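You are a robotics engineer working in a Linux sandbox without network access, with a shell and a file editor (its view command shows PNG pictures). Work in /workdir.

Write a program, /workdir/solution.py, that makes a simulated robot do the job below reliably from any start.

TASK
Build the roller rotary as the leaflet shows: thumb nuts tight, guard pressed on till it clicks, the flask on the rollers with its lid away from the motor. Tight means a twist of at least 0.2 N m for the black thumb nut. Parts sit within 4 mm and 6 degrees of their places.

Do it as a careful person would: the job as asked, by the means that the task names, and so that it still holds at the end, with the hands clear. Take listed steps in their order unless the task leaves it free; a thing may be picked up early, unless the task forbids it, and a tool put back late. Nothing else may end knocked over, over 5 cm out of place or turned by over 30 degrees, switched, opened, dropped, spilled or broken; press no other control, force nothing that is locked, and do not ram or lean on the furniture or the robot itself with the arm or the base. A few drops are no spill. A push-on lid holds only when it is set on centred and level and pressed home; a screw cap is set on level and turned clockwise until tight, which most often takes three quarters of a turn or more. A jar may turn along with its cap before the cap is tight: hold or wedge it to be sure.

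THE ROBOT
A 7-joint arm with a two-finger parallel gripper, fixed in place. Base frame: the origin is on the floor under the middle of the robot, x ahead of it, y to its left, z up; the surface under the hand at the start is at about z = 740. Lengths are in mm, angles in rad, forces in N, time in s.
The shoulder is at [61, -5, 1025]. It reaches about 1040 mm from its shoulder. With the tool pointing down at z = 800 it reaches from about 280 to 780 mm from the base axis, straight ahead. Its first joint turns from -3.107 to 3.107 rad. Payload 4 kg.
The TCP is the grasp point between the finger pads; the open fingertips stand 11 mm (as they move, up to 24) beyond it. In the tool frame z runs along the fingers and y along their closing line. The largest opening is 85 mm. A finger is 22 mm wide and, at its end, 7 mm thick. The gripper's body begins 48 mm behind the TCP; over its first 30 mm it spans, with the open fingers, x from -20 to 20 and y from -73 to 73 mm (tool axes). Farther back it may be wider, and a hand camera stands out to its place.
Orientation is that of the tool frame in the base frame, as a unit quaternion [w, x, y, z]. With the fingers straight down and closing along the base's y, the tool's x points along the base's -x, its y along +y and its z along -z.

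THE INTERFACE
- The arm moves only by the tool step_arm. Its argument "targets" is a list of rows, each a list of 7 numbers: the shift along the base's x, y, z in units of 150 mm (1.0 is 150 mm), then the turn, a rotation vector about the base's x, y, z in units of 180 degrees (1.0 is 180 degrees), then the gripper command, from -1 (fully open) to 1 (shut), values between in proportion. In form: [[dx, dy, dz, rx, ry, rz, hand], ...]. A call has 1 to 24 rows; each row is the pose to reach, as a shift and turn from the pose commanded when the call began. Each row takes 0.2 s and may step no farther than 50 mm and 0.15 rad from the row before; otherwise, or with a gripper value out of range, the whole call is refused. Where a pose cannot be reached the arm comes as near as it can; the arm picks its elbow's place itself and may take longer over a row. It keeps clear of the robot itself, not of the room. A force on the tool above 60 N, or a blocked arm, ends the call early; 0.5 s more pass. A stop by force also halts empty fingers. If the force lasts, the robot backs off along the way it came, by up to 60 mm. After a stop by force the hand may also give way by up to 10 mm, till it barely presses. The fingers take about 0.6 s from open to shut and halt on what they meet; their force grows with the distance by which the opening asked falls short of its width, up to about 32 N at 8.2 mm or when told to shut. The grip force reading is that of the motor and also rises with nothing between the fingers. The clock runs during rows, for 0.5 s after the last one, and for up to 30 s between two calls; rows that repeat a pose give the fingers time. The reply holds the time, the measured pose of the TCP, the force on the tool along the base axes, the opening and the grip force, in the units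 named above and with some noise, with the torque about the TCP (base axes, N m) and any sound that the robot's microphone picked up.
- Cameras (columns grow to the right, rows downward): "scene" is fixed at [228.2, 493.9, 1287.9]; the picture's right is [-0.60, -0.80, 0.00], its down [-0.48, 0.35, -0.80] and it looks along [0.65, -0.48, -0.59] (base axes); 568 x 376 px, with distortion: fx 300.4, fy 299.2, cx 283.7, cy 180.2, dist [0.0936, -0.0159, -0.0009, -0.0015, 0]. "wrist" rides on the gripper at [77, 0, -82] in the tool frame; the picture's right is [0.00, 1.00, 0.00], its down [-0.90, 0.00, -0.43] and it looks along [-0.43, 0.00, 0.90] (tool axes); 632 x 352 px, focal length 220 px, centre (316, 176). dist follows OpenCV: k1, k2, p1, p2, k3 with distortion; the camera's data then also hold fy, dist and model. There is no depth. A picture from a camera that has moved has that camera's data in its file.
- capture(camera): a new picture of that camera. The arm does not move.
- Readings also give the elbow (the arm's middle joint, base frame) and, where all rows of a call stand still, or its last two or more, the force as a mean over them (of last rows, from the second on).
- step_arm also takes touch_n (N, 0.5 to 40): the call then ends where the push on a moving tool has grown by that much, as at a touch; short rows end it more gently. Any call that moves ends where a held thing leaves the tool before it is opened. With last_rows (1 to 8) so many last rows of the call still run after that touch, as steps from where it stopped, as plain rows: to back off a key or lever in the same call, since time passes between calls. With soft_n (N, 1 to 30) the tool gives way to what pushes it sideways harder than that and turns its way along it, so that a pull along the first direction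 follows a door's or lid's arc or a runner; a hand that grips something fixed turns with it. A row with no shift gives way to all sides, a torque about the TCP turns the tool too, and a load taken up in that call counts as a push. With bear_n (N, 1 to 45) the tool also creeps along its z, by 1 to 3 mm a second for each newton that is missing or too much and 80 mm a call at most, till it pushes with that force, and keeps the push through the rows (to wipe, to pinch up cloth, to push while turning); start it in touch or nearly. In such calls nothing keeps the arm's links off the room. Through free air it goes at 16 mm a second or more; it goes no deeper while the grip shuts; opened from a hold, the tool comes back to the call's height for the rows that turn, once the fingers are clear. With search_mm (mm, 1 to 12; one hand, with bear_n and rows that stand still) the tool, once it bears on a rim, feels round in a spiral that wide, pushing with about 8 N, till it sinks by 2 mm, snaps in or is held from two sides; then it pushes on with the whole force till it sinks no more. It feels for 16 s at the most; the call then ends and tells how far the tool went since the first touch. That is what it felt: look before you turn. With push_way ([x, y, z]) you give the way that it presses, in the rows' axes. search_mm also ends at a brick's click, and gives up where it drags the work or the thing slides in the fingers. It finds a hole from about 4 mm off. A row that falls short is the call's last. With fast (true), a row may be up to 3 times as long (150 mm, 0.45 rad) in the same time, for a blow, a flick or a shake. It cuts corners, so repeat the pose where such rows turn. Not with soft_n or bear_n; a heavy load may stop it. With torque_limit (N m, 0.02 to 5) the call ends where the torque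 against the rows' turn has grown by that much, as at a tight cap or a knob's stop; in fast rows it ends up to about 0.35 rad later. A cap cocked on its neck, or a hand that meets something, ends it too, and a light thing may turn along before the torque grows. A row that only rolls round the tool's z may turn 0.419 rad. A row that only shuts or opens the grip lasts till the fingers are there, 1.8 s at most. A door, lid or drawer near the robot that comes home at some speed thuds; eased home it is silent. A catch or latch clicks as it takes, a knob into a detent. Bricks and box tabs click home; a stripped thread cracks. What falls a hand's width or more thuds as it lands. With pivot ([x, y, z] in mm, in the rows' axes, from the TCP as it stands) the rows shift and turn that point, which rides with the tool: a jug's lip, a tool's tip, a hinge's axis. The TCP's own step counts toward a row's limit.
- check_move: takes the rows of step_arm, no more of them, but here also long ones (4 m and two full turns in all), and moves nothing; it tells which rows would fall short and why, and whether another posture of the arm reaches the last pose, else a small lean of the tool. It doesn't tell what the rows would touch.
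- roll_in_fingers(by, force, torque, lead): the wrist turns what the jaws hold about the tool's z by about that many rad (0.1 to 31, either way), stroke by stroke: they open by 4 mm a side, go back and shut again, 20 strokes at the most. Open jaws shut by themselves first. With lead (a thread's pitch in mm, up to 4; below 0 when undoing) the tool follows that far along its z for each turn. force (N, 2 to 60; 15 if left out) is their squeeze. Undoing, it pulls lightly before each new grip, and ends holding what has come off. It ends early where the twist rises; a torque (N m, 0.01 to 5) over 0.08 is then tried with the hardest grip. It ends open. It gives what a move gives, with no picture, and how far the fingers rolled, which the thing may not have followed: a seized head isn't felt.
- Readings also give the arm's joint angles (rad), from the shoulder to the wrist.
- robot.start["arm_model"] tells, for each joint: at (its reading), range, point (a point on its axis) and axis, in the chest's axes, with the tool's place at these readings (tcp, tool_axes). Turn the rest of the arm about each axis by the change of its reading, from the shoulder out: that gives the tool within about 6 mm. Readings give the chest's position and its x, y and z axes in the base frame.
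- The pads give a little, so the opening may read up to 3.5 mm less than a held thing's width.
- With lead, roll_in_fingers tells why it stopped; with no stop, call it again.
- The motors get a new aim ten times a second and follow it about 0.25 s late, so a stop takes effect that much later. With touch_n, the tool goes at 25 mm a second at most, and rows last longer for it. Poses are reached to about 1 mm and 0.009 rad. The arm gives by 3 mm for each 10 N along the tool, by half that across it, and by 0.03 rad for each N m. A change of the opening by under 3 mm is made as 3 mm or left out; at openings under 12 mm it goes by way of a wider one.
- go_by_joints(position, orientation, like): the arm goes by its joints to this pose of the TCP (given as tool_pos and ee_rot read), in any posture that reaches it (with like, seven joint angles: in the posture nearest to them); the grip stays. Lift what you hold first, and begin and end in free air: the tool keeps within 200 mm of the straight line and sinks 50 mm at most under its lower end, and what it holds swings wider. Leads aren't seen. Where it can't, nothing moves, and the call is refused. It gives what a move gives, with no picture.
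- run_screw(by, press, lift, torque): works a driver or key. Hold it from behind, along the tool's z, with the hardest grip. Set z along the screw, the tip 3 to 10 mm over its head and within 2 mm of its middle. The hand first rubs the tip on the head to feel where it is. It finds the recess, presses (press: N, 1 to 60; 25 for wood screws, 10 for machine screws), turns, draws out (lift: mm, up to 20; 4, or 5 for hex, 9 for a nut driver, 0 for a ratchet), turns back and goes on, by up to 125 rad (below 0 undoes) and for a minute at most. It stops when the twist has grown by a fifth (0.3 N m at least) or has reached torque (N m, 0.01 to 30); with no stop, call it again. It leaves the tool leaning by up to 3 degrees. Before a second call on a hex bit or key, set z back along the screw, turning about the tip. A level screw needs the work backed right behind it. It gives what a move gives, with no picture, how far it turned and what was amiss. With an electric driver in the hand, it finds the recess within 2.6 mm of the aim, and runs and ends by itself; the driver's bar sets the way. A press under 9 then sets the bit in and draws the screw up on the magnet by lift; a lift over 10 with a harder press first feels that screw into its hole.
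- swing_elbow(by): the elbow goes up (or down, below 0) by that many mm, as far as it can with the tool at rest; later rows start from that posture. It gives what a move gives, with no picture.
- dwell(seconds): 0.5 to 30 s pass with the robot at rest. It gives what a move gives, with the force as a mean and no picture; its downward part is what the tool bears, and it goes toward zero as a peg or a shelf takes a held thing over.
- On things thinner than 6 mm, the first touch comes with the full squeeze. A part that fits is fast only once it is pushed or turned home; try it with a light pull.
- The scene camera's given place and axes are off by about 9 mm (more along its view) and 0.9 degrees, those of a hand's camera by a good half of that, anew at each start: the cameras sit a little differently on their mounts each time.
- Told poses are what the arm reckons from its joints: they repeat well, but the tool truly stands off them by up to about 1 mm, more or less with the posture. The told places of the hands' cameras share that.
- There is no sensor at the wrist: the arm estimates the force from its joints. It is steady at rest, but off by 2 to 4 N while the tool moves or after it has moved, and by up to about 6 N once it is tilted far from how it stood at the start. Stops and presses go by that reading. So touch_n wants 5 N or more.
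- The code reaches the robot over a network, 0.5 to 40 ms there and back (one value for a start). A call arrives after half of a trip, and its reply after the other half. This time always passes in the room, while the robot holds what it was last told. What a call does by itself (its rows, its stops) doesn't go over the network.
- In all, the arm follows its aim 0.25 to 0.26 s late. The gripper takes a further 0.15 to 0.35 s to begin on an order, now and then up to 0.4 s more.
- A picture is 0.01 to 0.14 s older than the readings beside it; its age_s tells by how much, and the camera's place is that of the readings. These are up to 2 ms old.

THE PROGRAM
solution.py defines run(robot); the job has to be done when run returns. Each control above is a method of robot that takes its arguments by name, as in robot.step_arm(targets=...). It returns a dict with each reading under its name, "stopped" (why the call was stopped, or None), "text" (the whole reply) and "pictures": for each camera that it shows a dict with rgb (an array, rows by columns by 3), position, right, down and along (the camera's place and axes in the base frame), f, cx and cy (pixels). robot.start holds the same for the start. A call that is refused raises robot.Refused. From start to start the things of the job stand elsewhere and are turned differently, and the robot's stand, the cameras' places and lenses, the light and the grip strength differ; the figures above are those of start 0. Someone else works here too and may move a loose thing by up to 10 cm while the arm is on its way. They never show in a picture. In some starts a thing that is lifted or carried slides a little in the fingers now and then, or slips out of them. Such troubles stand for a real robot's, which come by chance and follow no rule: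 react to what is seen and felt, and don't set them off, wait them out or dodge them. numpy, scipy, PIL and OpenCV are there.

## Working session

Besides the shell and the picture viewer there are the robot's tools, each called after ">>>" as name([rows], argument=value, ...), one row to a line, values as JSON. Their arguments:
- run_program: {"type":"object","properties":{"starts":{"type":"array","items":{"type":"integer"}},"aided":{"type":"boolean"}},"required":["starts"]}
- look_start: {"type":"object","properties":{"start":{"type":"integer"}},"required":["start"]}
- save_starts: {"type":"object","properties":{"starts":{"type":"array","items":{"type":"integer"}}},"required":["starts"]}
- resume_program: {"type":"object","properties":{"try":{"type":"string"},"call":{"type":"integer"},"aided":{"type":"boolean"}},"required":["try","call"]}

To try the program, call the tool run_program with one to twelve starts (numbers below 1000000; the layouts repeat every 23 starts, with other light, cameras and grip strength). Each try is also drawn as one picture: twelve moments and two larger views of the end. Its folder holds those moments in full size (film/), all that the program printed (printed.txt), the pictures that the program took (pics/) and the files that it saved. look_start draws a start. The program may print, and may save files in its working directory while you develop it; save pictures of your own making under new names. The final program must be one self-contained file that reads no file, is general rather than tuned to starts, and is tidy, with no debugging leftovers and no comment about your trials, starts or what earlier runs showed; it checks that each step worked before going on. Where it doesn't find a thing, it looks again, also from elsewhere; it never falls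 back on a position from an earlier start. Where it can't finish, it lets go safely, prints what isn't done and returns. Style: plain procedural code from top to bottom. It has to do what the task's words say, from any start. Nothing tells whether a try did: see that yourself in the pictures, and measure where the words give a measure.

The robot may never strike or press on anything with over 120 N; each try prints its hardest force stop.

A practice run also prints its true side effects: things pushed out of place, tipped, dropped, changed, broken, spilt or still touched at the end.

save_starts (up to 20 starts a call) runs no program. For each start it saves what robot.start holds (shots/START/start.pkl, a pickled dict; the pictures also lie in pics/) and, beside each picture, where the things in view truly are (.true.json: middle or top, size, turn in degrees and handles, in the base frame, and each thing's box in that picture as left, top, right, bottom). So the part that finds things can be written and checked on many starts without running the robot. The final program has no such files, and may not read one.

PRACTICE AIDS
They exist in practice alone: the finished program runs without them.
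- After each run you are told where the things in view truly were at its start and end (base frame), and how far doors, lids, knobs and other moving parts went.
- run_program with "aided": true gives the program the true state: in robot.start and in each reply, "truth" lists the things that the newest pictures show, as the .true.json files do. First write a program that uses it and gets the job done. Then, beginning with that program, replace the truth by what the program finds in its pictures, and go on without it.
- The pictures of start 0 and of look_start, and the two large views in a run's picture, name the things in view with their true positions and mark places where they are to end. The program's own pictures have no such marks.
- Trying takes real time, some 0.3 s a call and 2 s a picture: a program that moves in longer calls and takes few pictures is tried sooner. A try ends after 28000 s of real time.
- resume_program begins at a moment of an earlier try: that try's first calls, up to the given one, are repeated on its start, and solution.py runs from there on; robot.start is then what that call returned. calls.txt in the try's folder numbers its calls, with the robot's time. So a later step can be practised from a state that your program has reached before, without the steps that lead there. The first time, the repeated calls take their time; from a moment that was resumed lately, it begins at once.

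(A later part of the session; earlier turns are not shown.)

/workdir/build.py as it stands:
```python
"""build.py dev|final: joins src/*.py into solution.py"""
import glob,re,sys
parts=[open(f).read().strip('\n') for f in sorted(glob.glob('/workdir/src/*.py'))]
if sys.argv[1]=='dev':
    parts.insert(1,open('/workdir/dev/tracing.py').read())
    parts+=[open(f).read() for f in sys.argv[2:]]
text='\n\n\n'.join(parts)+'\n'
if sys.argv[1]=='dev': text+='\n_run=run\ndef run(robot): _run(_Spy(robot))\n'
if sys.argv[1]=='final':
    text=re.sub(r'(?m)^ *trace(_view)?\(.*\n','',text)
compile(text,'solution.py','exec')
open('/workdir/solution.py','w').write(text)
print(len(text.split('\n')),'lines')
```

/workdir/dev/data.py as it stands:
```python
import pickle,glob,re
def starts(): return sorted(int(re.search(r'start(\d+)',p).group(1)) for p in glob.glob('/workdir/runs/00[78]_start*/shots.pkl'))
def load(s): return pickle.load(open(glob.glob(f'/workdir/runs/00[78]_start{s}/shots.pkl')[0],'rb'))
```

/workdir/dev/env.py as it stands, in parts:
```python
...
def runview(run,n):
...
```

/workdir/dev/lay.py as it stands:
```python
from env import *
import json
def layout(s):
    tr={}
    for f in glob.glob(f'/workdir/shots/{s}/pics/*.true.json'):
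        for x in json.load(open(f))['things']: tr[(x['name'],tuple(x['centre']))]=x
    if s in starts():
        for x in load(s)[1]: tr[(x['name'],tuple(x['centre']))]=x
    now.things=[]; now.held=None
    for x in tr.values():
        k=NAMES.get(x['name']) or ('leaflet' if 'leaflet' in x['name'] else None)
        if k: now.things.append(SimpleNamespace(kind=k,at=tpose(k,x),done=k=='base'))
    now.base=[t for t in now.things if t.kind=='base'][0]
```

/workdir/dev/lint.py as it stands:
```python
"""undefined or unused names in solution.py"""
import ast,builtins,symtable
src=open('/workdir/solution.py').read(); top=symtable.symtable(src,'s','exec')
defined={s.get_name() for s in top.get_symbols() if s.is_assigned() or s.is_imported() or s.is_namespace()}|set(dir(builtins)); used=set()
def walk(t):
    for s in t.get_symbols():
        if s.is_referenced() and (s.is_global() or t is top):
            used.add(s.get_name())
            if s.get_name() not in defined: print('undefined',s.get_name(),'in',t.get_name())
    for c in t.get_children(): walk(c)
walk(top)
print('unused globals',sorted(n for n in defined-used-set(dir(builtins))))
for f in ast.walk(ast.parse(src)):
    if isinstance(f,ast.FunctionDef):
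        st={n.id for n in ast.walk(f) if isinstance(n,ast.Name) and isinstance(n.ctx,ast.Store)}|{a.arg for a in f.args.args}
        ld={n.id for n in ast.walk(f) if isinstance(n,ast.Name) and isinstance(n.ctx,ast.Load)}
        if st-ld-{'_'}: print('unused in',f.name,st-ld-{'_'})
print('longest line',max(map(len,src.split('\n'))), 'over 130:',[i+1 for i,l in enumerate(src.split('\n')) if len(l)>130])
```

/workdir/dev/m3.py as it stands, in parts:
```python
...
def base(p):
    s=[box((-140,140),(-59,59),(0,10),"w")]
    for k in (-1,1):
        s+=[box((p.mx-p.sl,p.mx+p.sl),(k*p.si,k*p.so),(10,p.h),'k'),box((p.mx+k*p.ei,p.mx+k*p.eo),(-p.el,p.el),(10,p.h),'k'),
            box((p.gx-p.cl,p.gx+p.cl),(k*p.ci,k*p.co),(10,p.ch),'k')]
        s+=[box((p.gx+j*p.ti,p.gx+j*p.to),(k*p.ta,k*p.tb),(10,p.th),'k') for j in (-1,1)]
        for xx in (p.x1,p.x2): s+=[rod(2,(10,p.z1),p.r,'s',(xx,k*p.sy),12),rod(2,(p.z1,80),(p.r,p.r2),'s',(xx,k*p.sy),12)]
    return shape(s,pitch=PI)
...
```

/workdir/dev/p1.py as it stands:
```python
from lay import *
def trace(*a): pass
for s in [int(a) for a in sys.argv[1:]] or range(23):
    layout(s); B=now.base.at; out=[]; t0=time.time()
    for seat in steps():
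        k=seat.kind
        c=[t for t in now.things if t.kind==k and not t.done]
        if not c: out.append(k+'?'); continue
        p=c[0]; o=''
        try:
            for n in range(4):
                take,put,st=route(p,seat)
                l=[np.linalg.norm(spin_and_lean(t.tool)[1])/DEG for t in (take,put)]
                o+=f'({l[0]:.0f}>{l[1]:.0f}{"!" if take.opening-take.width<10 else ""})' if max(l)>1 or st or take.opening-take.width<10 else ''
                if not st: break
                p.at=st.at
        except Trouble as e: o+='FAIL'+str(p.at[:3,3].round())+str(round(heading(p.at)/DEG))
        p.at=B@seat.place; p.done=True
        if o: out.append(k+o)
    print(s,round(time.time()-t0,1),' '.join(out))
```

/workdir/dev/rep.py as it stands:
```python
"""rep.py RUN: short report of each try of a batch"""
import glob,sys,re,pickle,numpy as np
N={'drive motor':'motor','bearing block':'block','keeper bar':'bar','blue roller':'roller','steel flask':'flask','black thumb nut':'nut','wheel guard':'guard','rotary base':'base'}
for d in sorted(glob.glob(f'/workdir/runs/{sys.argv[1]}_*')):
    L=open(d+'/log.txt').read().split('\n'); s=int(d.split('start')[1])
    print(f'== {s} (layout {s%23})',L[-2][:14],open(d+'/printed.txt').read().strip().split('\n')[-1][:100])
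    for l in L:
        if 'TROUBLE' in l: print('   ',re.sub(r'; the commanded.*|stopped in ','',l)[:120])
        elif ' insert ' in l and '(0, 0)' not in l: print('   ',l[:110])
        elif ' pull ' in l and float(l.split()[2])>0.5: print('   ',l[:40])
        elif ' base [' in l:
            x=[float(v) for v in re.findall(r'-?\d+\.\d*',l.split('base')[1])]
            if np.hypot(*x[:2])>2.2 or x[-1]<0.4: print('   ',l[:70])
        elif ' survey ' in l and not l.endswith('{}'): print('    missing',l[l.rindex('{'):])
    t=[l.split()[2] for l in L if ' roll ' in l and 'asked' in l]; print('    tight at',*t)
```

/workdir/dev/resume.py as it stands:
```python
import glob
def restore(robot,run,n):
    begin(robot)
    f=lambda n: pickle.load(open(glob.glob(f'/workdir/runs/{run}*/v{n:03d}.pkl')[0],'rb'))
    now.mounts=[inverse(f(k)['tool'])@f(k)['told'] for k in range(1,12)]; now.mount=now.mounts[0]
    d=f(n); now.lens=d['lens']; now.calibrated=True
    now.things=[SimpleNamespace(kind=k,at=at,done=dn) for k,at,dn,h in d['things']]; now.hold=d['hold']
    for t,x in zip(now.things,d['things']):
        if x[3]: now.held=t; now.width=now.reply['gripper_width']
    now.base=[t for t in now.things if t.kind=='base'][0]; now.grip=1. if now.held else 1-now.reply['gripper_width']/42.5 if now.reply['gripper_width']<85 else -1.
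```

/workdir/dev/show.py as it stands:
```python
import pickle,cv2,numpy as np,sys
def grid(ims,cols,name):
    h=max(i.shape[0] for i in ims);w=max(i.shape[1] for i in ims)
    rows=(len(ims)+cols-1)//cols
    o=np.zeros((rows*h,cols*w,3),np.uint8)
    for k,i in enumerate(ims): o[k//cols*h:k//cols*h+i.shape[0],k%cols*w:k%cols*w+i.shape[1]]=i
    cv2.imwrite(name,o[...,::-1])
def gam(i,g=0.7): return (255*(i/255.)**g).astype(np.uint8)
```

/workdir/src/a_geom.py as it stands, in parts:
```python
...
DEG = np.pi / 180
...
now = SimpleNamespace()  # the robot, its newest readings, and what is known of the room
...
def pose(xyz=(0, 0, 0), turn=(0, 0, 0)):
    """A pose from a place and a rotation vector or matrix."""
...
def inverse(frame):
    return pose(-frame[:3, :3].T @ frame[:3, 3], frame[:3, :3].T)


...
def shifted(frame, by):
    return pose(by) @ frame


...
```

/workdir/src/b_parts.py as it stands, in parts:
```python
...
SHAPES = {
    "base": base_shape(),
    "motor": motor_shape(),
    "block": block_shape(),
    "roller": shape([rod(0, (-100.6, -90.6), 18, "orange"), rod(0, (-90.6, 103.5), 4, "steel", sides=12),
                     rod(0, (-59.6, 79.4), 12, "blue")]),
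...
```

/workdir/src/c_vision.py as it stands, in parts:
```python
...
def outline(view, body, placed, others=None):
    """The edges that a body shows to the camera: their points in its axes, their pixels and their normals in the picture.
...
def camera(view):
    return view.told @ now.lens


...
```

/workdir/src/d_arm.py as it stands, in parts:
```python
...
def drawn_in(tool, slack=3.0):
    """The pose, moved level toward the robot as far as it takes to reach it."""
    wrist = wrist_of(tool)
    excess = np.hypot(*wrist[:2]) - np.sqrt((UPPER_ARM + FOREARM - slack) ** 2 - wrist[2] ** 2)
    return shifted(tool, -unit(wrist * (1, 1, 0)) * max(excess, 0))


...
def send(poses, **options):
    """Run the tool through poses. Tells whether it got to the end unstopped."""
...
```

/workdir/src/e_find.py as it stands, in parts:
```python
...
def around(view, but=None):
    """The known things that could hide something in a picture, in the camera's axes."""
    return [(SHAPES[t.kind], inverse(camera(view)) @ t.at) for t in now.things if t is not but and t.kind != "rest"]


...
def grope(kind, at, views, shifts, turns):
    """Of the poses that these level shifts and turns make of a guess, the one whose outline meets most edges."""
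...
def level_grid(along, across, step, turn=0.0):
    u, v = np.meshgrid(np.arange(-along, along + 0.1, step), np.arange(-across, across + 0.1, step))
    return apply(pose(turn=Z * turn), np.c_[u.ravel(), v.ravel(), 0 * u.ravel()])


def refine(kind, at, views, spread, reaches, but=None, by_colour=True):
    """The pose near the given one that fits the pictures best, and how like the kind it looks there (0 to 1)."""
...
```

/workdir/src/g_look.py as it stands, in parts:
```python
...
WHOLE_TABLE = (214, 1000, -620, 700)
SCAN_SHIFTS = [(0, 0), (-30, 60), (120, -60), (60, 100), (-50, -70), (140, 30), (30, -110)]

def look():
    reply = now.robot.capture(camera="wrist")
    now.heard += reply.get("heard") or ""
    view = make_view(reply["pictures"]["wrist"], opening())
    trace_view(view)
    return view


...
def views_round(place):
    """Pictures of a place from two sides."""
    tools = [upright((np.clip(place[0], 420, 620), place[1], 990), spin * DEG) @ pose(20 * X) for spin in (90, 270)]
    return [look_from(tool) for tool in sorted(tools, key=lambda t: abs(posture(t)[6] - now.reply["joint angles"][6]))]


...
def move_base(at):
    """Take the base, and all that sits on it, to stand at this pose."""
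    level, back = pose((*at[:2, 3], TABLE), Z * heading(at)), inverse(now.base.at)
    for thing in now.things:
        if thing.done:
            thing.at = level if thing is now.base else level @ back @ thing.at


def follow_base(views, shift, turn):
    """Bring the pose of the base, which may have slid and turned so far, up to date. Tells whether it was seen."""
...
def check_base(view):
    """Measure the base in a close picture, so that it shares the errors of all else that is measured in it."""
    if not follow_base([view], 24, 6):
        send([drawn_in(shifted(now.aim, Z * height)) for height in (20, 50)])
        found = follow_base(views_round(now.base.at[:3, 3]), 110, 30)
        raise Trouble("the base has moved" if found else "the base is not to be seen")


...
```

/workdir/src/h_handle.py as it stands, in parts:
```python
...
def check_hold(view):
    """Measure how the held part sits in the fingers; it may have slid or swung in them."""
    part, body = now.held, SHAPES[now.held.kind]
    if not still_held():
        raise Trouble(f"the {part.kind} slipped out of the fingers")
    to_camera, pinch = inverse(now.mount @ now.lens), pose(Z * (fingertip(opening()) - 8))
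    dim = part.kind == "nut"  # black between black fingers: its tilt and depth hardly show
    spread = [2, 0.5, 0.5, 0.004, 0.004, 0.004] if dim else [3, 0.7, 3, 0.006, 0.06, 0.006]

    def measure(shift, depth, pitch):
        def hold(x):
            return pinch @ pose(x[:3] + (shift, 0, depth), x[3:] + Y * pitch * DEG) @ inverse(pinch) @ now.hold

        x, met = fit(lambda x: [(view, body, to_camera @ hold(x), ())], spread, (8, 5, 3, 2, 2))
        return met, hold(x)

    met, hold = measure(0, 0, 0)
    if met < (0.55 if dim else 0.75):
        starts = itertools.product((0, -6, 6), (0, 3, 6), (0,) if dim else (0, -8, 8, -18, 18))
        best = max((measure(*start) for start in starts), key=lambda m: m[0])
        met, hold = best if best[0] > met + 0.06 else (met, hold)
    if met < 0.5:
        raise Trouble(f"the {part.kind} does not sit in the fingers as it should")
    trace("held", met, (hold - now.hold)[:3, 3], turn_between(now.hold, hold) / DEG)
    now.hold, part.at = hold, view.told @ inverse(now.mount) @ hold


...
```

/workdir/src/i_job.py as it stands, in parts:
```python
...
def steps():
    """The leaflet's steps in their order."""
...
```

```bash
cd /workdir/dev && cat > q.py <<'E'
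from env import *
import re
rng=np.random.default_rng(0); R=[]
for d in sorted(glob.glob('/workdir/runs/029_*')+glob.glob('/workdir/runs/031_*')):
    L=open(d+'/log.txt').read().split('\n'); r=d.split('/')[-1]; ns=[]
    for i,l in enumerate(L):
        if ' view ' in l: n=int(l.split()[2]); at=i
        if ' base [' in l and i-at<=2: ns.append(n)
    for n in ns[-9:-1]:
        v=runview(r,n); B=now.base.at; sp=[1.5,1.5,.7,.001,.001,.006]
        a=refine('base',B,[v],sp,(4,3,2,2),now.base)[1]; e=refine('base',B,[v],sp,(4,3,2,2),now.base,by_colour=False)[1]
        t=rng.uniform(0,7); W=shifted(B,np.r_[np.cos(t),np.sin(t),0]*rng.uniform(40,90))@pose(turn=Z*rng.uniform(-.2,.2)); move_base(W)
        W=grope('base',W,[v],level_grid(24,24,2),np.arange(-6,7)*DEG); move_base(W)
        wa=refine('base',W,[v],sp,(4,3,2,2),now.base)[1]; we=refine('base',W,[v],sp,(4,3,2,2),now.base,by_colour=False)[1]
        R.append((a,e,wa,we,r,n,now.held.kind if now.held else ''))
A=np.array([x[:4] for x in R]); print(np.percentile(A,[0,2,10,50,90,98,100],axis=0).T)
for x in sorted(R)[:6]: print(np.round(x[:2],2),x[4:])
E
python q.py; timeout 400 python p1.py 0 3 14 15 16 2>&1 | cut -c1-200
```

```text
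[[0.39 0.45 0.52 0.69 0.89 0.95 0.98]
 [0.54 0.59 0.62 0.89 0.99 1.   1.  ]
 [0.   0.02 0.05 0.13 0.27 0.37 0.7 ]
 [0.   0.03 0.09 0.21 0.43 0.58 0.88]]
[0.39 0.6 ] ('029_start210', 57, '')
[0.44 0.61] ('029_start203', 57, '')
[0.45 0.59] ('029_start209', 56, 'nut')
[0.46 0.59] ('029_start211', 92, '')
[0.46 0.54] ('029_start210', 56, 'nut')
[0.47 0.54] ('029_start211', 84, 'nut')
0 6.4 roller(0>0!) roller(5>0!) guard(45>45!) flask(32>20)
3 10.8 roller(0>0!) roller(0>0!) guard(0>0)(45>45!)
14 9.2 bar(10>10) nut(10>10) guard(45>45)(5>5) flask(20>0)
15 10.4 roller(10>0) nut(15>15) guard(45>45)(5>5) flask(5>5!)
16 7.2 guard(36>55)
```

```bash
cd /workdir && cat > dev/x.py <<'E'
def run(robot):
    restore(robot,'031_start222',82)
    v=look(); check_hold(v); sp=[1.5,1.5,.7,.001,.001,.006]
    print([round(refine('base',now.base.at,[v],sp,(4,3,2,2),now.base,by_colour=c)[1],2) for c in (True,False)])
    send([drawn_in(shifted(now.aim, Z * height)) for height in (20, 50)])
    V=views_round(now.base.at[:3,3])
    print([round(refine('base',now.base.at,V,sp,(4,3,2,2),now.base,by_colour=c)[1],2) for c in (True,False)])
E
python build.py dev dev/resume.py dev/x.py
```

```text
1721 lines
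```

>>> resume_program(try="030_start222", call=352, aided=true)

```text
start 222: the program ran to its end; ended at 1289 s after 8 calls; force stops 0; side effects: roll flask is still touched; picture: runs/033_start222/film.png
truly, at the start (base frame, mm): rotary base middle [708.0, 160.0, 780.0], turned -90.0 degrees; drive motor middle [512.0, 13.0, 761.0], turned 54.0 degrees; bearing block middle [618.0, -92.0, 765.0], turned 73.0 degrees; keeper bar middle [707.0, -167.0, 745.0], turned -131.0 degrees; bearing block middle [659.0, -293.0, 765.0], turned -58.0 degrees; keeper bar middle [779.0, -59.0, 745.0], turned -42.0 degrees; blue roller middle [655.0, 464.0, 765.0], turned -88.0 degrees; blue roller middle [518.0, 507.0, 755.0], turned -96.0 degrees; steel flask middle [747.0, 350.0, 767.0], turned -170.0 degrees; black thumb nut middle [458.0, 200.0, 750.0], turned -122.0 degrees; black thumb nut middle [546.0, -73.0, 750.0], turned -101.0 degrees; black thumb nut middle [803.0, 278.0, 750.0], turned 36.0 degrees; black thumb nut middle [546.0, 102.0, 750.0], turned -64.0 degrees; wheel guard middle [378.0, -21.0, 751.0], turned 83.0 degrees; folded yellow t-shirt middle [20.0, 670.0, 790.0], turned 0.0 degrees; folded yellow t-shirt middle [18.0, 666.0, 770.0], turned 1.0 degrees
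truly, at the end (base frame, mm): rotary base middle [708.0, 160.0, 780.0], turned -90.0 degrees; drive motor middle [708.0, 257.0, 773.0], turned -90.0 degrees; bearing block middle [708.0, 207.0, 777.0], turned 0.0 degrees; keeper bar middle [707.0, 43.0, 807.0], turned 180.0 degrees; bearing block middle [707.0, 43.0, 777.0], turned 0.0 degrees; keeper bar middle [708.0, 207.0, 807.0], turned 0.0 degrees; blue roller middle [687.0, 135.0, 793.0], turned -90.0 degrees; blue roller middle [728.0, 134.0, 793.0], turned -90.0 degrees; steel flask middle [619.0, 115.0, 972.0], turned 89.0 degrees; black thumb nut middle [665.0, 43.0, 822.0], turned -174.0 degrees; black thumb nut middle [751.0, 43.0, 822.0], turned -108.0 degrees; black thumb nut middle [751.0, 207.0, 822.0], turned 11.0 degrees; black thumb nut middle [665.0, 207.0, 822.0], turned -88.0 degrees; wheel guard middle [708.0, 234.0, 785.0], turned -90.0 degrees; rotary leaflet middle [966.0, 145.0, 873.0], turned -94.0 degrees; roller rest middle [722.0, 465.0, 749.0], turned -88.0 degrees
truly, parts that move: brown gift box left lid wing turns from 90 (shut) to 0 (open) degrees: 0 at the start, 0 to 0 on the way, 0 at the end; brown gift box left back ear turns from 90 (shut) to 0 (open) degrees: 0 at the start, 0 to 0 on the way, 0 at the end; brown gift box lid flap turns from 90 (shut) to 0 (open) degrees: 0 at the start, 0 to 0 on the way, 0 at the end
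[0.81, 0.94]
[0.22, 0.34]
```

```bash
cd /workdir/dev && grep -v send ../runs/033_start222/log.txt | head -3; cat > q.py <<'E'
from env import *
ims=[]; sp=[1.5,1.5,.7,.001,.001,.006]
for n in (1,2,3):
    v=runview('033_start222',n); im=gam(v.rgb,.8).copy()
    if n==1:
        for d in ((0,0),(3,0),(-3,0),(0,3),(0,-3)): print(d,[round(refine('base',shifted(now.base.at,(*d,0)),[v],sp,(4,3,2,2),now.base,by_colour=c)[1],2) for c in (True,False)])
    print([round(refine('base',now.base.at,[v],sp,(4,3,2,2),now.base,by_colour=c)[1],2) for c in (True,False)])
    for p in outline(v,SHAPES['base'],inverse(camera(v))@now.base.at,around(v,now.base))[1]: cv2.circle(im,tuple(p.astype(int).tolist()),1,(0,255,0),-1)
    for p in outline(v,SHAPES['flask'],inverse(camera(v))@now.held.at,())[1]: cv2.circle(im,tuple(p.astype(int).tolist()),1,(255,0,255),-1)
    ims.append(im[:,100:532])
cv2.imwrite('o1.png',np.hstack(ims)[...,::-1])
E
python q.py
```

```text
[1278|1760] view 1 call 1
[1278|1761] held 0.67 [5.77 0.93 0.82] [-0.03 -2.98  0.31]
[1280|1762] travel 0 0 0
(0, 0) [0.86, 0.88]
(3, 0) [0.85, 0.87]
(-3, 0) [0.86, 0.88]
(0, 3) [0.87, 0.87]
(0, -3) [0.85, 0.85]
[0.86, 0.88]
[0.6, 0.8]
[0.79, 0.91]
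```

View /workdir/dev/o1.png

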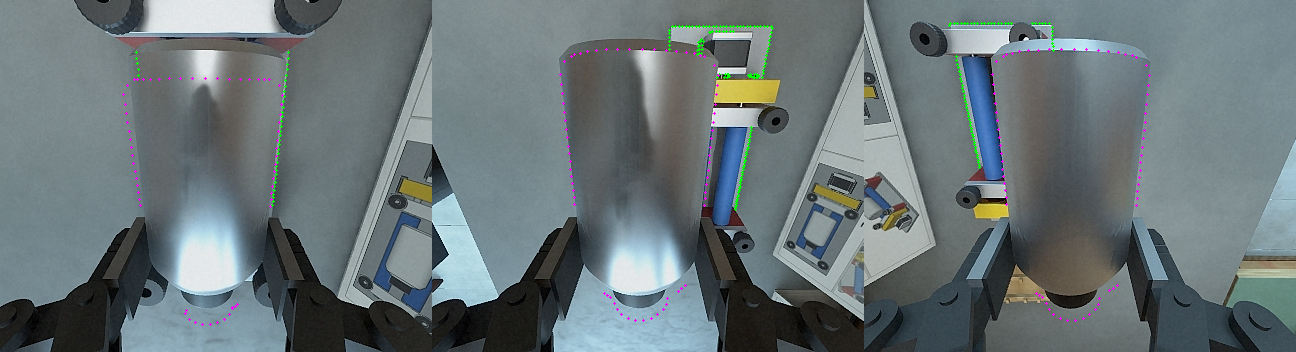

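```bash
cd /workdir && python - <<'E'
def sub(p,old,new):
    s=open(p).read(); assert s.count(old)==1,(p,old); open(p,'w').write(s.replace(old,new))
sub('src/e_find.py','''    return [(SHAPES[t.kind], inverse(camera(view)) @ t.at) for t in now.things if t is not but and t.kind != "rest"]
''','''    return [(SHAPES[t.kind], inverse(now.mount @ now.lens) @ now.hold if t is now.held else inverse(camera(view)) @ t.at)
            for t in now.things if t is not but and t.kind != "rest"]
''')
sub('src/g_look.py','''    if not follow_base([view], 24, 6):
''','''    edges = outline(view, SHAPES["base"], inverse(camera(view)) @ now.base.at, around(view, now.base))[0]
    if len(edges) > LEAST_EDGES and not follow_base([view], 24, 6):
''')
sub('src/g_look.py','''    """Measure the base in a close picture, so that it shares the errors of all else that is measured in it."""''',
'''    """Measure the base in a close picture that shows enough of it, so that it shares the errors of all else seen there."""''')
sub('src/g_look.py','''SCAN_SHIFTS = ''','''LEAST_EDGES = 50  # points of the base's outline that it takes to measure it
SCAN_SHIFTS = ''')
E
cd dev && cat > q.py <<'E'
from env import *
import env,collections
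v=runview('033_start222',1); H=now.hold; now.reply={'gripper_width':54}; now.width=54
env.trace=lambda *a: print('  ',round(a[1],2),(now.hold-H)[:3,3]+a[2],a[3][1].round(1))
for s in (0,4,8,12,16,20): now.hold=shifted(H,X*s); check_hold(v)
print(len(outline(v,SHAPES['base'],inverse(camera(v))@now.base.at,around(v,now.base))[0]))
N=collections.defaultdict(list); E=collections.defaultdict(list); env.trace=lambda *a:0
for d in sorted(glob.glob('/workdir/runs/029_*')+glob.glob('/workdir/runs/031_*')):
    L=open(d+'/log.txt').read().split('\n'); r=d.split('/')[-1]
    for i,l in enumerate(L):
        if ' view ' in l: n=int(l.split()[2]); at=i
        if ' base [' in l and i-at<=2:
            v=runview(r,n); k=now.held.kind if now.held else ''
            N[k].append(len(outline(v,SHAPES['base'],inverse(camera(v))@now.base.at,around(v,now.base))[0]))
            if k=='flask':
                now.reply={'gripper_width':v.opening}; now.width=v.opening; check_hold(v); H=now.hold
                for s in (-12,-8,-4,4,8,12):
                    now.hold=shifted(H,X*s)
                    try: check_hold(v); E[s].append(round((now.hold-H)[0,3]))
                    except Trouble: E[s].append('T')
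for k in N: print(k,sorted(N[k])[:8])
for s in E: print(s,*E[s])
E
python q.py
```

```text
   0.67 [5.67 0.96 1.03] -3.0
   0.78 [6.6  0.33 3.81] -0.1
   0.89 [8.78 0.4  3.6 ] -1.2
   0.78 [6.62 0.32 3.79] -0.1
   0.78 [20.8   1.04  2.63] -3.1
   0.77 [20.91  1.03  2.6 ] -3.3
34
motor [145, 146, 146, 146, 147, 147, 152, 152]
 [60, 62, 66, 69, 70, 78, 79, 79]
block [216, 217, 218, 219, 222, 224, 225, 226]
roller [104, 111, 118, 118, 122, 123, 123, 125]
bar [114, 128, 128, 129, 135, 135, 135, 140]
nut [81, 109, 110, 114, 128, 135, 136, 136]
guard [165, 182, 186, 187, 193, 200, 201, 202]
flask [28, 38, 49, 53, 56, 58, 60, 61]
-12 -5 -2 0 -4 -2 0 0 -1 -3 -4 -3 0 -2 0 T
-8 0 1 0 0 0 0 0 -1 0 0 0 0 -2 0 0
-4 0 1 0 0 0 0 0 0 0 0 0 0 -2 0 2
4 0 1 0 0 0 0 0 0 0 0 0 0 0 0 2
8 0 1 0 0 0 0 0 0 0 0 0 0 0 0 2
12 13 6 0 T 0 0 0 6 0 13 18 4 2 0 6
```

```bash
cd /workdir && python - <<'E'
def sub(p,old,new):
    s=open(p).read(); assert s.count(old)==1,(p,old); open(p,'w').write(s.replace(old,new))
sub('src/h_handle.py','''    if met < (0.55 if dim else 0.75):
        starts = itertools.product((0, -6, 6), (0, 3, 6), (0,) if dim else (0, -8, 8, -18, 18))
''','''    if smooth or met < (0.55 if dim else 0.75):
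        starts = itertools.product((0, -6, 6) + (-12, 12) * smooth, (0, 3, 6), (0,) if dim else (0, -8, 8, -18, 18))
''')
sub('src/h_handle.py','''    spread = [2, 0.5, 0.5, 0.004''','''    smooth = part.kind == "flask"  # only its ends show that it has slid lengthwise
    spread = [2, 0.5, 0.5, 0.004''')
E
cd dev && cat > q.py <<'E'
from env import *
import env,collections,re
E=collections.defaultdict(list); S=[]; big=[]
for d in sorted(glob.glob('/workdir/runs/020_*')+glob.glob('/workdir/runs/029_*')+glob.glob('/workdir/runs/031_*')):
    L=open(d+'/log.txt').read().split('\n'); r=d.split('/')[-1]
    for i,l in enumerate(L):
        if ' view ' in l: n=int(l.split()[2]); at=i
        if ' route ' in l: k=l.split()[2]
        if ' held 0' in l:
            x=[float(q) for q in re.findall(r'-?\d+\.\d*',l.split('held')[1])]
            if abs(x[1])>3.5 or abs(x[5])>5: big.append((k,x[1],x[3],x[5]))
            if k=='flask':
                v=runview(r,n); now.reply={'gripper_width':v.opening}; now.width=v.opening; H0=now.hold; check_hold(v); H=now.hold
                E['vs old'].append(round((H-H0)[0,3]-x[1]))
                for s in (-13,13):
                    now.hold=shifted(H,X*s)
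                    try: check_hold(v); E[s].append(round((now.hold-H)[0,3]))
                    except Trouble: E[s].append('T')
        if ' seated flask' in l and i-at==2:
            v=runview(r,n); p=[t for t in now.things if t.kind=='flask'][0]; follow_base([v],24,6); g=now.base.at@steps()[-1].place; o=[]
            for s in (0,-6,6,-12,12):
                a,lk=refine('flask',g@pose(X*s),[v],[2,2,2,.03,.03,.03],(6,4,3,2,2),p); o.append('%.0f/%.2f'%((inverse(g)@a)[0,3],lk))
            S.append(' '.join(o))
for s in E: print(s,*E[s])
print(big); print(*S[::3],sep='\n')
E
python q.py
```

```text
vs old 0 0 0 0 0 0 0 0 0 0 0 0 0 0 0 0 0 0 0 0 0 0 0 0 2
-13 0 0 0 0 0 0 0 0 0 0 0 1 0 0 0 0 0 -1 0 0 0 0 -2 0 0
13 0 0 0 0 2 0 0 0 0 1 0 1 0 0 0 0 0 0 0 0 0 0 0 0 0
[]
0/0.82 -2/0.71 8/0.47 -12/0.36 15/0.43
0/0.60 -3/0.41 5/0.36 -13/0.33 12/0.27
-0/0.87 -4/0.60 6/0.52 -15/0.38 15/0.52
-0/0.88 -7/0.58 3/0.59 -8/0.56 12/0.36
-0/0.63 -4/0.50 4/0.38 -13/0.29 10/0.29
-1/0.66 -5/0.50 5/0.39 -13/0.34 12/0.29
-0/0.75 -1/0.76 0/0.75 -13/0.37 13/0.42
1/0.84 -7/0.42 3/0.64 -12/0.32 14/0.47
1/0.88 -3/0.57 1/0.86 -13/0.30 14/0.51
```

```bash
cd /workdir && python build.py final && python dev/lint.py && python build.py dev && cat dev/drops.py
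```

```text
1640 lines
unused globals ['run']
longest line 125 over 130: []
1702 lines
_insert=insert; _dropped=set(); _rng=[None]
def insert(part,seat,put):
    if id(seat) in _dropped: return _insert(part,seat,put)
    _dropped.add(id(seat)); rng=_rng[0]
    goal=drawn_in(shifted(put.tool,Z*(seat.rise+8))); d=rng.uniform(0,45)
    way=swing(shifted(now.aim,Z*max(0,goal[2,3]-now.aim[2,3])),shifted(goal,Z*max(0,now.aim[2,3]-goal[2,3])),0)
    way=[p for a,b in zip(way,way[1:]) for p in line(a,b,2)]
    def out(p):
        q=np.abs(apply(inverse(now.base.at)@p@now.hold,SHAPES[part.kind].corners.mean(0))[:2])-(140,59)
        return q.max()
    p=next((p for p in way if out(p)<d),None)
    if p is None: return _insert(part,seat,put)
    p=shifted(p,Z*max(0,828-lowest(SHAPES[part.kind],p@now.hold)))
    travel(drawn_in(p)); w=now.width
    at=now.tool@now.hold; set_opening(min(85,w+30)); now.held=None
    part.at=shifted(at,Z*(TABLE-lowest(SHAPES[part.kind],at)))
    trace('STAGED',part.kind,d,part.at[:3,3])
    raise Trouble('staged drop')
def tighten(part,seat):
    let_go(46); part.at=shifted(part.at,8*Z)
def run(robot):
    begin(robot); _rng[0]=np.random.default_rng(int(abs(robot.start['tool_pos'][0]*1000+robot.start['tool_pos'][1]*77)))
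    S=steps(); survey()
    for seat in S[:9]+S[11:]:
        try: do_step(seat)
        except Trouble as t:
            print('FAILED',t); trace('TROUBLE FAILED',t); give_up()
            if seat.kind in('block','roller','bar'): break
```

>>> run_program(starts=[221,222,223,217], aided=true)

```text
start 221: the program ran to its end; ended at 1293 s after 346 calls; force stops 0; side effects: none; picture: runs/034_start221/film.png
truly, at the start (base frame, mm): rotary base middle [708.0, 112.0, 780.0], turned -91.0 degrees; drive motor middle [516.0, -60.0, 761.0], turned 90.0 degrees; bearing block middle [556.0, 155.0, 765.0], turned -150.0 degrees; keeper bar middle [796.0, -202.0, 745.0], turned -179.0 degrees; bearing block middle [731.0, -121.0, 765.0], turned -15.0 degrees; keeper bar middle [520.0, -223.0, 745.0], turned -8.0 degrees; blue roller middle [557.0, 423.0, 765.0], turned -78.0 degrees; blue roller middle [617.0, 436.0, 765.0], turned -78.0 degrees; steel flask middle [753.0, 459.0, 767.0], turned 89.0 degrees; black thumb nut middle [552.0, 267.0, 750.0], turned -34.0 degrees; black thumb nut middle [807.0, 252.0, 750.0], turned 154.0 degrees; black thumb nut middle [606.0, 85.0, 750.0], turned 30.0 degrees; black thumb nut middle [581.0, -39.0, 750.0], turned -56.0 degrees; wheel guard middle [594.0, -131.0, 751.0], turned -136.0 degrees
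truly, at the end (base frame, mm): rotary base middle [708.0, 112.0, 780.0], turned -91.0 degrees; drive motor middle [710.0, 208.0, 773.0], turned -91.0 degrees; bearing block middle [709.0, 158.0, 777.0], turned 179.0 degrees; keeper bar middle [709.0, 159.0, 807.0], turned 179.0 degrees; bearing block middle [704.0, -5.0, 777.0], turned -1.0 degrees; keeper bar middle [704.0, -6.0, 807.0], turned -1.0 degrees; blue roller middle [728.0, 86.0, 793.0], turned -91.0 degrees; blue roller middle [686.0, 88.0, 793.0], turned -92.0 degrees; steel flask middle [707.0, 75.0, 826.0], turned -91.0 degrees; black thumb nut middle [748.0, -6.0, 822.0], turned -96.0 degrees; black thumb nut middle [662.0, -4.0, 822.0], turned 110.0 degrees; black thumb nut middle [752.0, 157.0, 822.0], turned 3.0 degrees; black thumb nut middle [666.0, 160.0, 822.0], turned -38.0 degrees; wheel guard middle [710.0, 186.0, 785.0], turned -91.0 degrees; rotary leaflet middle [961.0, 198.0, 873.0], turned -84.0 degrees; roller rest middle [622.0, 435.0, 749.0], turned -78.0 degrees
truly, parts that move: brown gift box left lid wing turns from 90 (shut) to 0 (open) degrees: 0 at the start, 0 to 0 on the way, 0 at the end; brown gift box lid flap turns from 90 (shut) to 0 (open) degrees: 0 at the start, 0 to 0 on the way, 0 at the end; brown gift box left back ear turns from 90 (shut) to 0 (open) degrees: 0 at the start, 0 to 0 on the way, 0 at the end
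Trouble with a roller in its notches: no grasp was found for the roller where it lay.
The rotary is built.

start 222: the program ran to its end; ended at 1315 s after 344 calls; force stops 0; side effects: none; picture: runs/034_start222/film.png
truly, at the start (base frame, mm): rotary base middle [708.0, 160.0, 780.0], turned -90.0 degrees; drive motor middle [512.0, 13.0, 761.0], turned 54.0 degrees; bearing block middle [618.0, -92.0, 765.0], turned 73.0 degrees; keeper bar middle [707.0, -167.0, 745.0], turned -131.0 degrees; bearing block middle [659.0, -293.0, 765.0], turned -58.0 degrees; keeper bar middle [779.0, -59.0, 745.0], turned -42.0 degrees; blue roller middle [655.0, 464.0, 765.0], turned -88.0 degrees; blue roller middle [518.0, 507.0, 755.0], turned -96.0 degrees; steel flask middle [747.0, 350.0, 767.0], turned -170.0 degrees; black thumb nut middle [458.0, 200.0, 750.0], turned -122.0 degrees; black thumb nut middle [546.0, -73.0, 750.0], turned -101.0 degrees; black thumb nut middle [803.0, 278.0, 750.0], turned 36.0 degrees; black thumb nut middle [546.0, 102.0, 750.0], turned -64.0 degrees; wheel guard middle [378.0, -21.0, 751.0], turned 83.0 degrees; folded yellow t-shirt middle [20.0, 670.0, 790.0], turned 0.0 degrees; folded yellow t-shirt middle [18.0, 666.0, 770.0], turned 1.0 degrees
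truly, at the end (base frame, mm): rotary base middle [708.0, 160.0, 780.0], turned -90.0 degrees; drive motor middle [708.0, 258.0, 773.0], turned -90.0 degrees; bearing block middle [708.0, 207.0, 777.0], turned 0.0 degrees; keeper bar middle [708.0, 44.0, 807.0], turned 180.0 degrees; bearing block middle [708.0, 43.0, 777.0], turned 0.0 degrees; keeper bar middle [707.0, 207.0, 807.0], turned 0.0 degrees; blue roller middle [688.0, 135.0, 793.0], turned -90.0 degrees; blue roller middle [729.0, 134.0, 793.0], turned -90.0 degrees; steel flask middle [708.0, 125.0, 826.0], turned -90.0 degrees; black thumb nut middle [665.0, 43.0, 822.0], turned -176.0 degrees; black thumb nut middle [751.0, 43.0, 822.0], turned -109.0 degrees; black thumb nut middle [751.0, 207.0, 822.0], turned 13.0 degrees; black thumb nut middle [665.0, 207.0, 822.0], turned -85.0 degrees; wheel guard middle [708.0, 234.0, 785.0], turned -90.0 degrees; rotary leaflet middle [966.0, 145.0, 873.0], turned -94.0 degrees; roller rest middle [723.0, 465.0, 749.0], turned -88.0 degrees
truly, parts that move: brown gift box left lid wing turns from 90 (shut) to 0 (open) degrees: 0 at the start, 0 to 0 on the way, 0 at the end; brown gift box left back ear turns from 90 (shut) to 0 (open) degrees: 0 at the start, 0 to 0 on the way, 0 at the end; brown gift box lid flap turns from 90 (shut) to 0 (open) degrees: 0 at the start, 0 to 0 on the way, 0 at the end
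The rotary is built.

start 223: the program ran to its end; ended at 1290 s after 318 calls; force stops 0; side effects: none; picture: runs/034_start223/film.png
truly, at the start (base frame, mm): rotary base middle [608.0, 110.0, 780.0], turned -90.0 degrees; drive motor middle [718.0, -20.0, 761.0], turned -120.0 degrees; bearing block middle [544.0, -309.0, 765.0], turned 60.0 degrees; keeper bar middle [683.0, -168.0, 745.0], turned 146.0 degrees; bearing block middle [428.0, 9.0, 765.0], turned 61.0 degrees; keeper bar middle [401.0, -103.0, 745.0], turned 140.0 degrees; blue roller middle [545.0, 425.0, 765.0], turned -100.0 degrees; blue roller middle [606.0, 414.0, 765.0], turned -100.0 degrees; steel flask middle [448.0, 333.0, 767.0], turned 70.0 degrees; black thumb nut middle [717.0, 146.0, 750.0], turned -39.0 degrees; black thumb nut middle [550.0, -174.0, 750.0], turned 150.0 degrees; black thumb nut middle [502.0, 129.0, 750.0], turned 138.0 degrees; black thumb nut middle [504.0, -44.0, 750.0], turned 13.0 degrees; wheel guard middle [366.0, -227.0, 751.0], turned -173.0 degrees; roller rest middle [611.0, 412.0, 749.0], turned -100.0 degrees
truly, at the end (base frame, mm): rotary base middle [608.0, 110.0, 780.0], turned -90.0 degrees; drive motor middle [609.0, 208.0, 773.0], turned -90.0 degrees; bearing block middle [608.0, -6.0, 777.0], turned -180.0 degrees; keeper bar middle [608.0, 158.0, 807.0], turned 180.0 degrees; bearing block middle [608.0, 157.0, 777.0], turned -1.0 degrees; keeper bar middle [607.0, -6.0, 807.0], turned 180.0 degrees; blue roller middle [629.0, 86.0, 793.0], turned -90.0 degrees; blue roller middle [587.0, 87.0, 793.0], turned -90.0 degrees; steel flask middle [608.0, 75.0, 826.0], turned -90.0 degrees; black thumb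 nut middle [565.0, -7.0, 822.0], turned -34.0 degrees; black thumb nut middle [651.0, -7.0, 822.0], turned 134.0 degrees; black thumb nut middle [651.0, 157.0, 822.0], turned 144.0 degrees; black thumb nut middle [565.0, 157.0, 822.0], turned 2.0 degrees; wheel guard middle [608.0, 184.0, 785.0], turned -90.0 degrees; rotary leaflet middle [871.0, 100.0, 873.0], turned -89.0 degrees; roller rest middle [611.0, 412.0, 749.0], turned -100.0 degrees
truly, parts that move: brown gift box left lid wing turns from 90 (shut) to 0 (open) degrees: 0 at the start, 0 to 0 on the way, 0 at the end; brown gift box lid flap turns from 90 (shut) to 0 (open) degrees: 0 at the start, 0 to 0 on the way, 0 at the end
Trouble with a thumb nut tight: the nut is not where it was.
The rotary is built.

start 217: the program ran to its end; ended at 1331 s after 341 calls; force stops 0; side effects: none; picture: runs/034_start217/film.png
truly, at the start (base frame, mm): rotary base middle [711.0, 12.0, 780.0], turned 77.0 degrees; drive motor middle [538.0, 150.0, 761.0], turned 99.0 degrees; bearing block middle [453.0, -37.0, 765.0], turned 165.0 degrees; keeper bar middle [563.0, -281.0, 745.0], turned 54.0 degrees; bearing block middle [537.0, -187.0, 765.0], turned 6.0 degrees; keeper bar middle [682.0, -394.0, 745.0], turned 71.0 degrees; blue roller middle [602.0, 393.0, 765.0], turned -116.0 degrees; blue roller middle [658.0, 365.0, 765.0], turned -116.0 degrees; steel flask middle [753.0, 392.0, 775.0], turned -130.0 degrees; black thumb nut middle [519.0, -95.0, 750.0], turned 178.0 degrees; black thumb nut middle [403.0, 221.0, 750.0], turned -109.0 degrees; black thumb nut middle [575.0, 78.0, 750.0], turned 32.0 degrees; black thumb nut middle [678.0, -242.0, 750.0],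 turned -4.0 degrees; wheel guard middle [780.0, -347.0, 751.0], turned 8.0 degrees; roller rest middle [662.0, 361.0, 749.0], turned -116.0 degrees
truly, at the end (base frame, mm): rotary base middle [712.0, 11.0, 780.0], turned 77.0 degrees; drive motor middle [690.0, -84.0, 773.0], turned 77.0 degrees; bearing block middle [737.0, 125.0, 777.0], turned 168.0 degrees; keeper bar middle [701.0, -35.0, 807.0], turned -13.0 degrees; bearing block middle [702.0, -35.0, 777.0], turned -13.0 degrees; keeper bar middle [737.0, 125.0, 807.0], turned 168.0 degrees; blue roller middle [697.0, 41.0, 793.0], turned 78.0 degrees; blue roller middle [738.0, 32.0, 793.0], turned 77.0 degrees; steel flask middle [720.0, 46.0, 826.0], turned 77.0 degrees; black thumb nut middle [779.0, 116.0, 822.0], turned 180.0 degrees; black thumb nut middle [695.0, 135.0, 822.0], turned -142.0 degrees; black thumb nut middle [743.0, -44.0, 822.0], turned -1.0 degrees; black thumb nut middle [659.0, -25.0, 822.0], turned -9.0 degrees; wheel guard middle [695.0, -61.0, 785.0], turned 77.0 degrees; rotary leaflet middle [928.0, 52.0, 873.0], turned -90.0 degrees; roller rest middle [661.0, 361.0, 749.0], turned -116.0 degrees
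truly, parts that move: brown gift box left lid wing turns from 90 (shut) to 0 (open) degrees: 0 at the start, 0 to 0 on the way, 0 at the end; brown gift box lid flap turns from 90 (shut) to 0 (open) degrees: 0 at the start, 0 to 0 on the way, 0 at the end; brown gift box lid turns from 90 (shut) to 0 (open) degrees: 0 at the start, 0 to 0 on the way, 0 at the end
Trouble with a bearing block on its studs: the arm was stopped on its way (stopped in row 7: the held thing left the tool; the commanded pose is now the measured one).
The rotary is built.
```

```bash
cd /workdir; for s in 217 221 222 223; do grep " press " runs/034_start$s/log.txt | tail -2 | cut -c1-50; done; grep -B8 -A14 TROUBLE runs/034_start223/log.txt | grep "route\|follow\|admit" | cut -c1-110; python dev/rep.py 034 | grep tight
```

```text
[1290|2130] press 0.11 F[-4, 3, 22] w0.0 j[-0.2, 1
[1290|2132] press -0.79 F[-6, 0, 24] w0.0 j[-0.2, 
[1251|1938] press -0.29 F[-3, 1, 22] w0.0 j[0.3, 1
[1252|1940] press -0.99 F[-5, -2, 24] w0.0 j[0.3, 
[1277|1921] press 0.11 F[-4, 2, 20] w0.0 j[0.5, 1.
[1278|1923] press -0.59 F[-5, -1, 21] w0.0 j[0.5, 
[1252|1916] press 0.01 F[-2, 1, 15] w0.0 j[0.3, 0.
[1252|1918] press -0.99 F[-5, -1, 17] w0.0 j[0.3, 
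[686|940] follow nut [-0.65  0.21 -0.03] [ 0.01 -0.01  0.02] 0.79
[689|942] follow nut [0. 0. 0.] [0. 0. 0.] 0.00
[702|949] admit nut [741.  62. 740.] 0.93
[702|949] route nut [740.78  61.79 739.91] direct [array([149.71,  -0.  ,   0.01]), array([179.94,   0.  ,  -0
    tight at 37.88 38.42 38.04 42.04 37.81 37.83 37.88 37.90
    tight at 37.88 37.90 37.97 37.99 37.85 37.86 37.71 37.73
    tight at 37.71 37.74 37.53 37.55 37.88 43.70 37.99 38.00
    tight at 37.34 38.23 37.99 38.01 37.52 37.53 38.04 44.22
```

```bash
cd /workdir && sed -e "s/if id(seat) in _dropped:/if id(seat) in _dropped or part.kind!='nut':/" -e "s/S\[:9\]+S\[11:\]/S[:11]/" -e "s/rng.uniform(0,45)/rng.uniform(-10,70)/" dev/drops.py > dev/drops_nut.py && python build.py dev dev/drops_nut.py
```

```text
1733 lines
```

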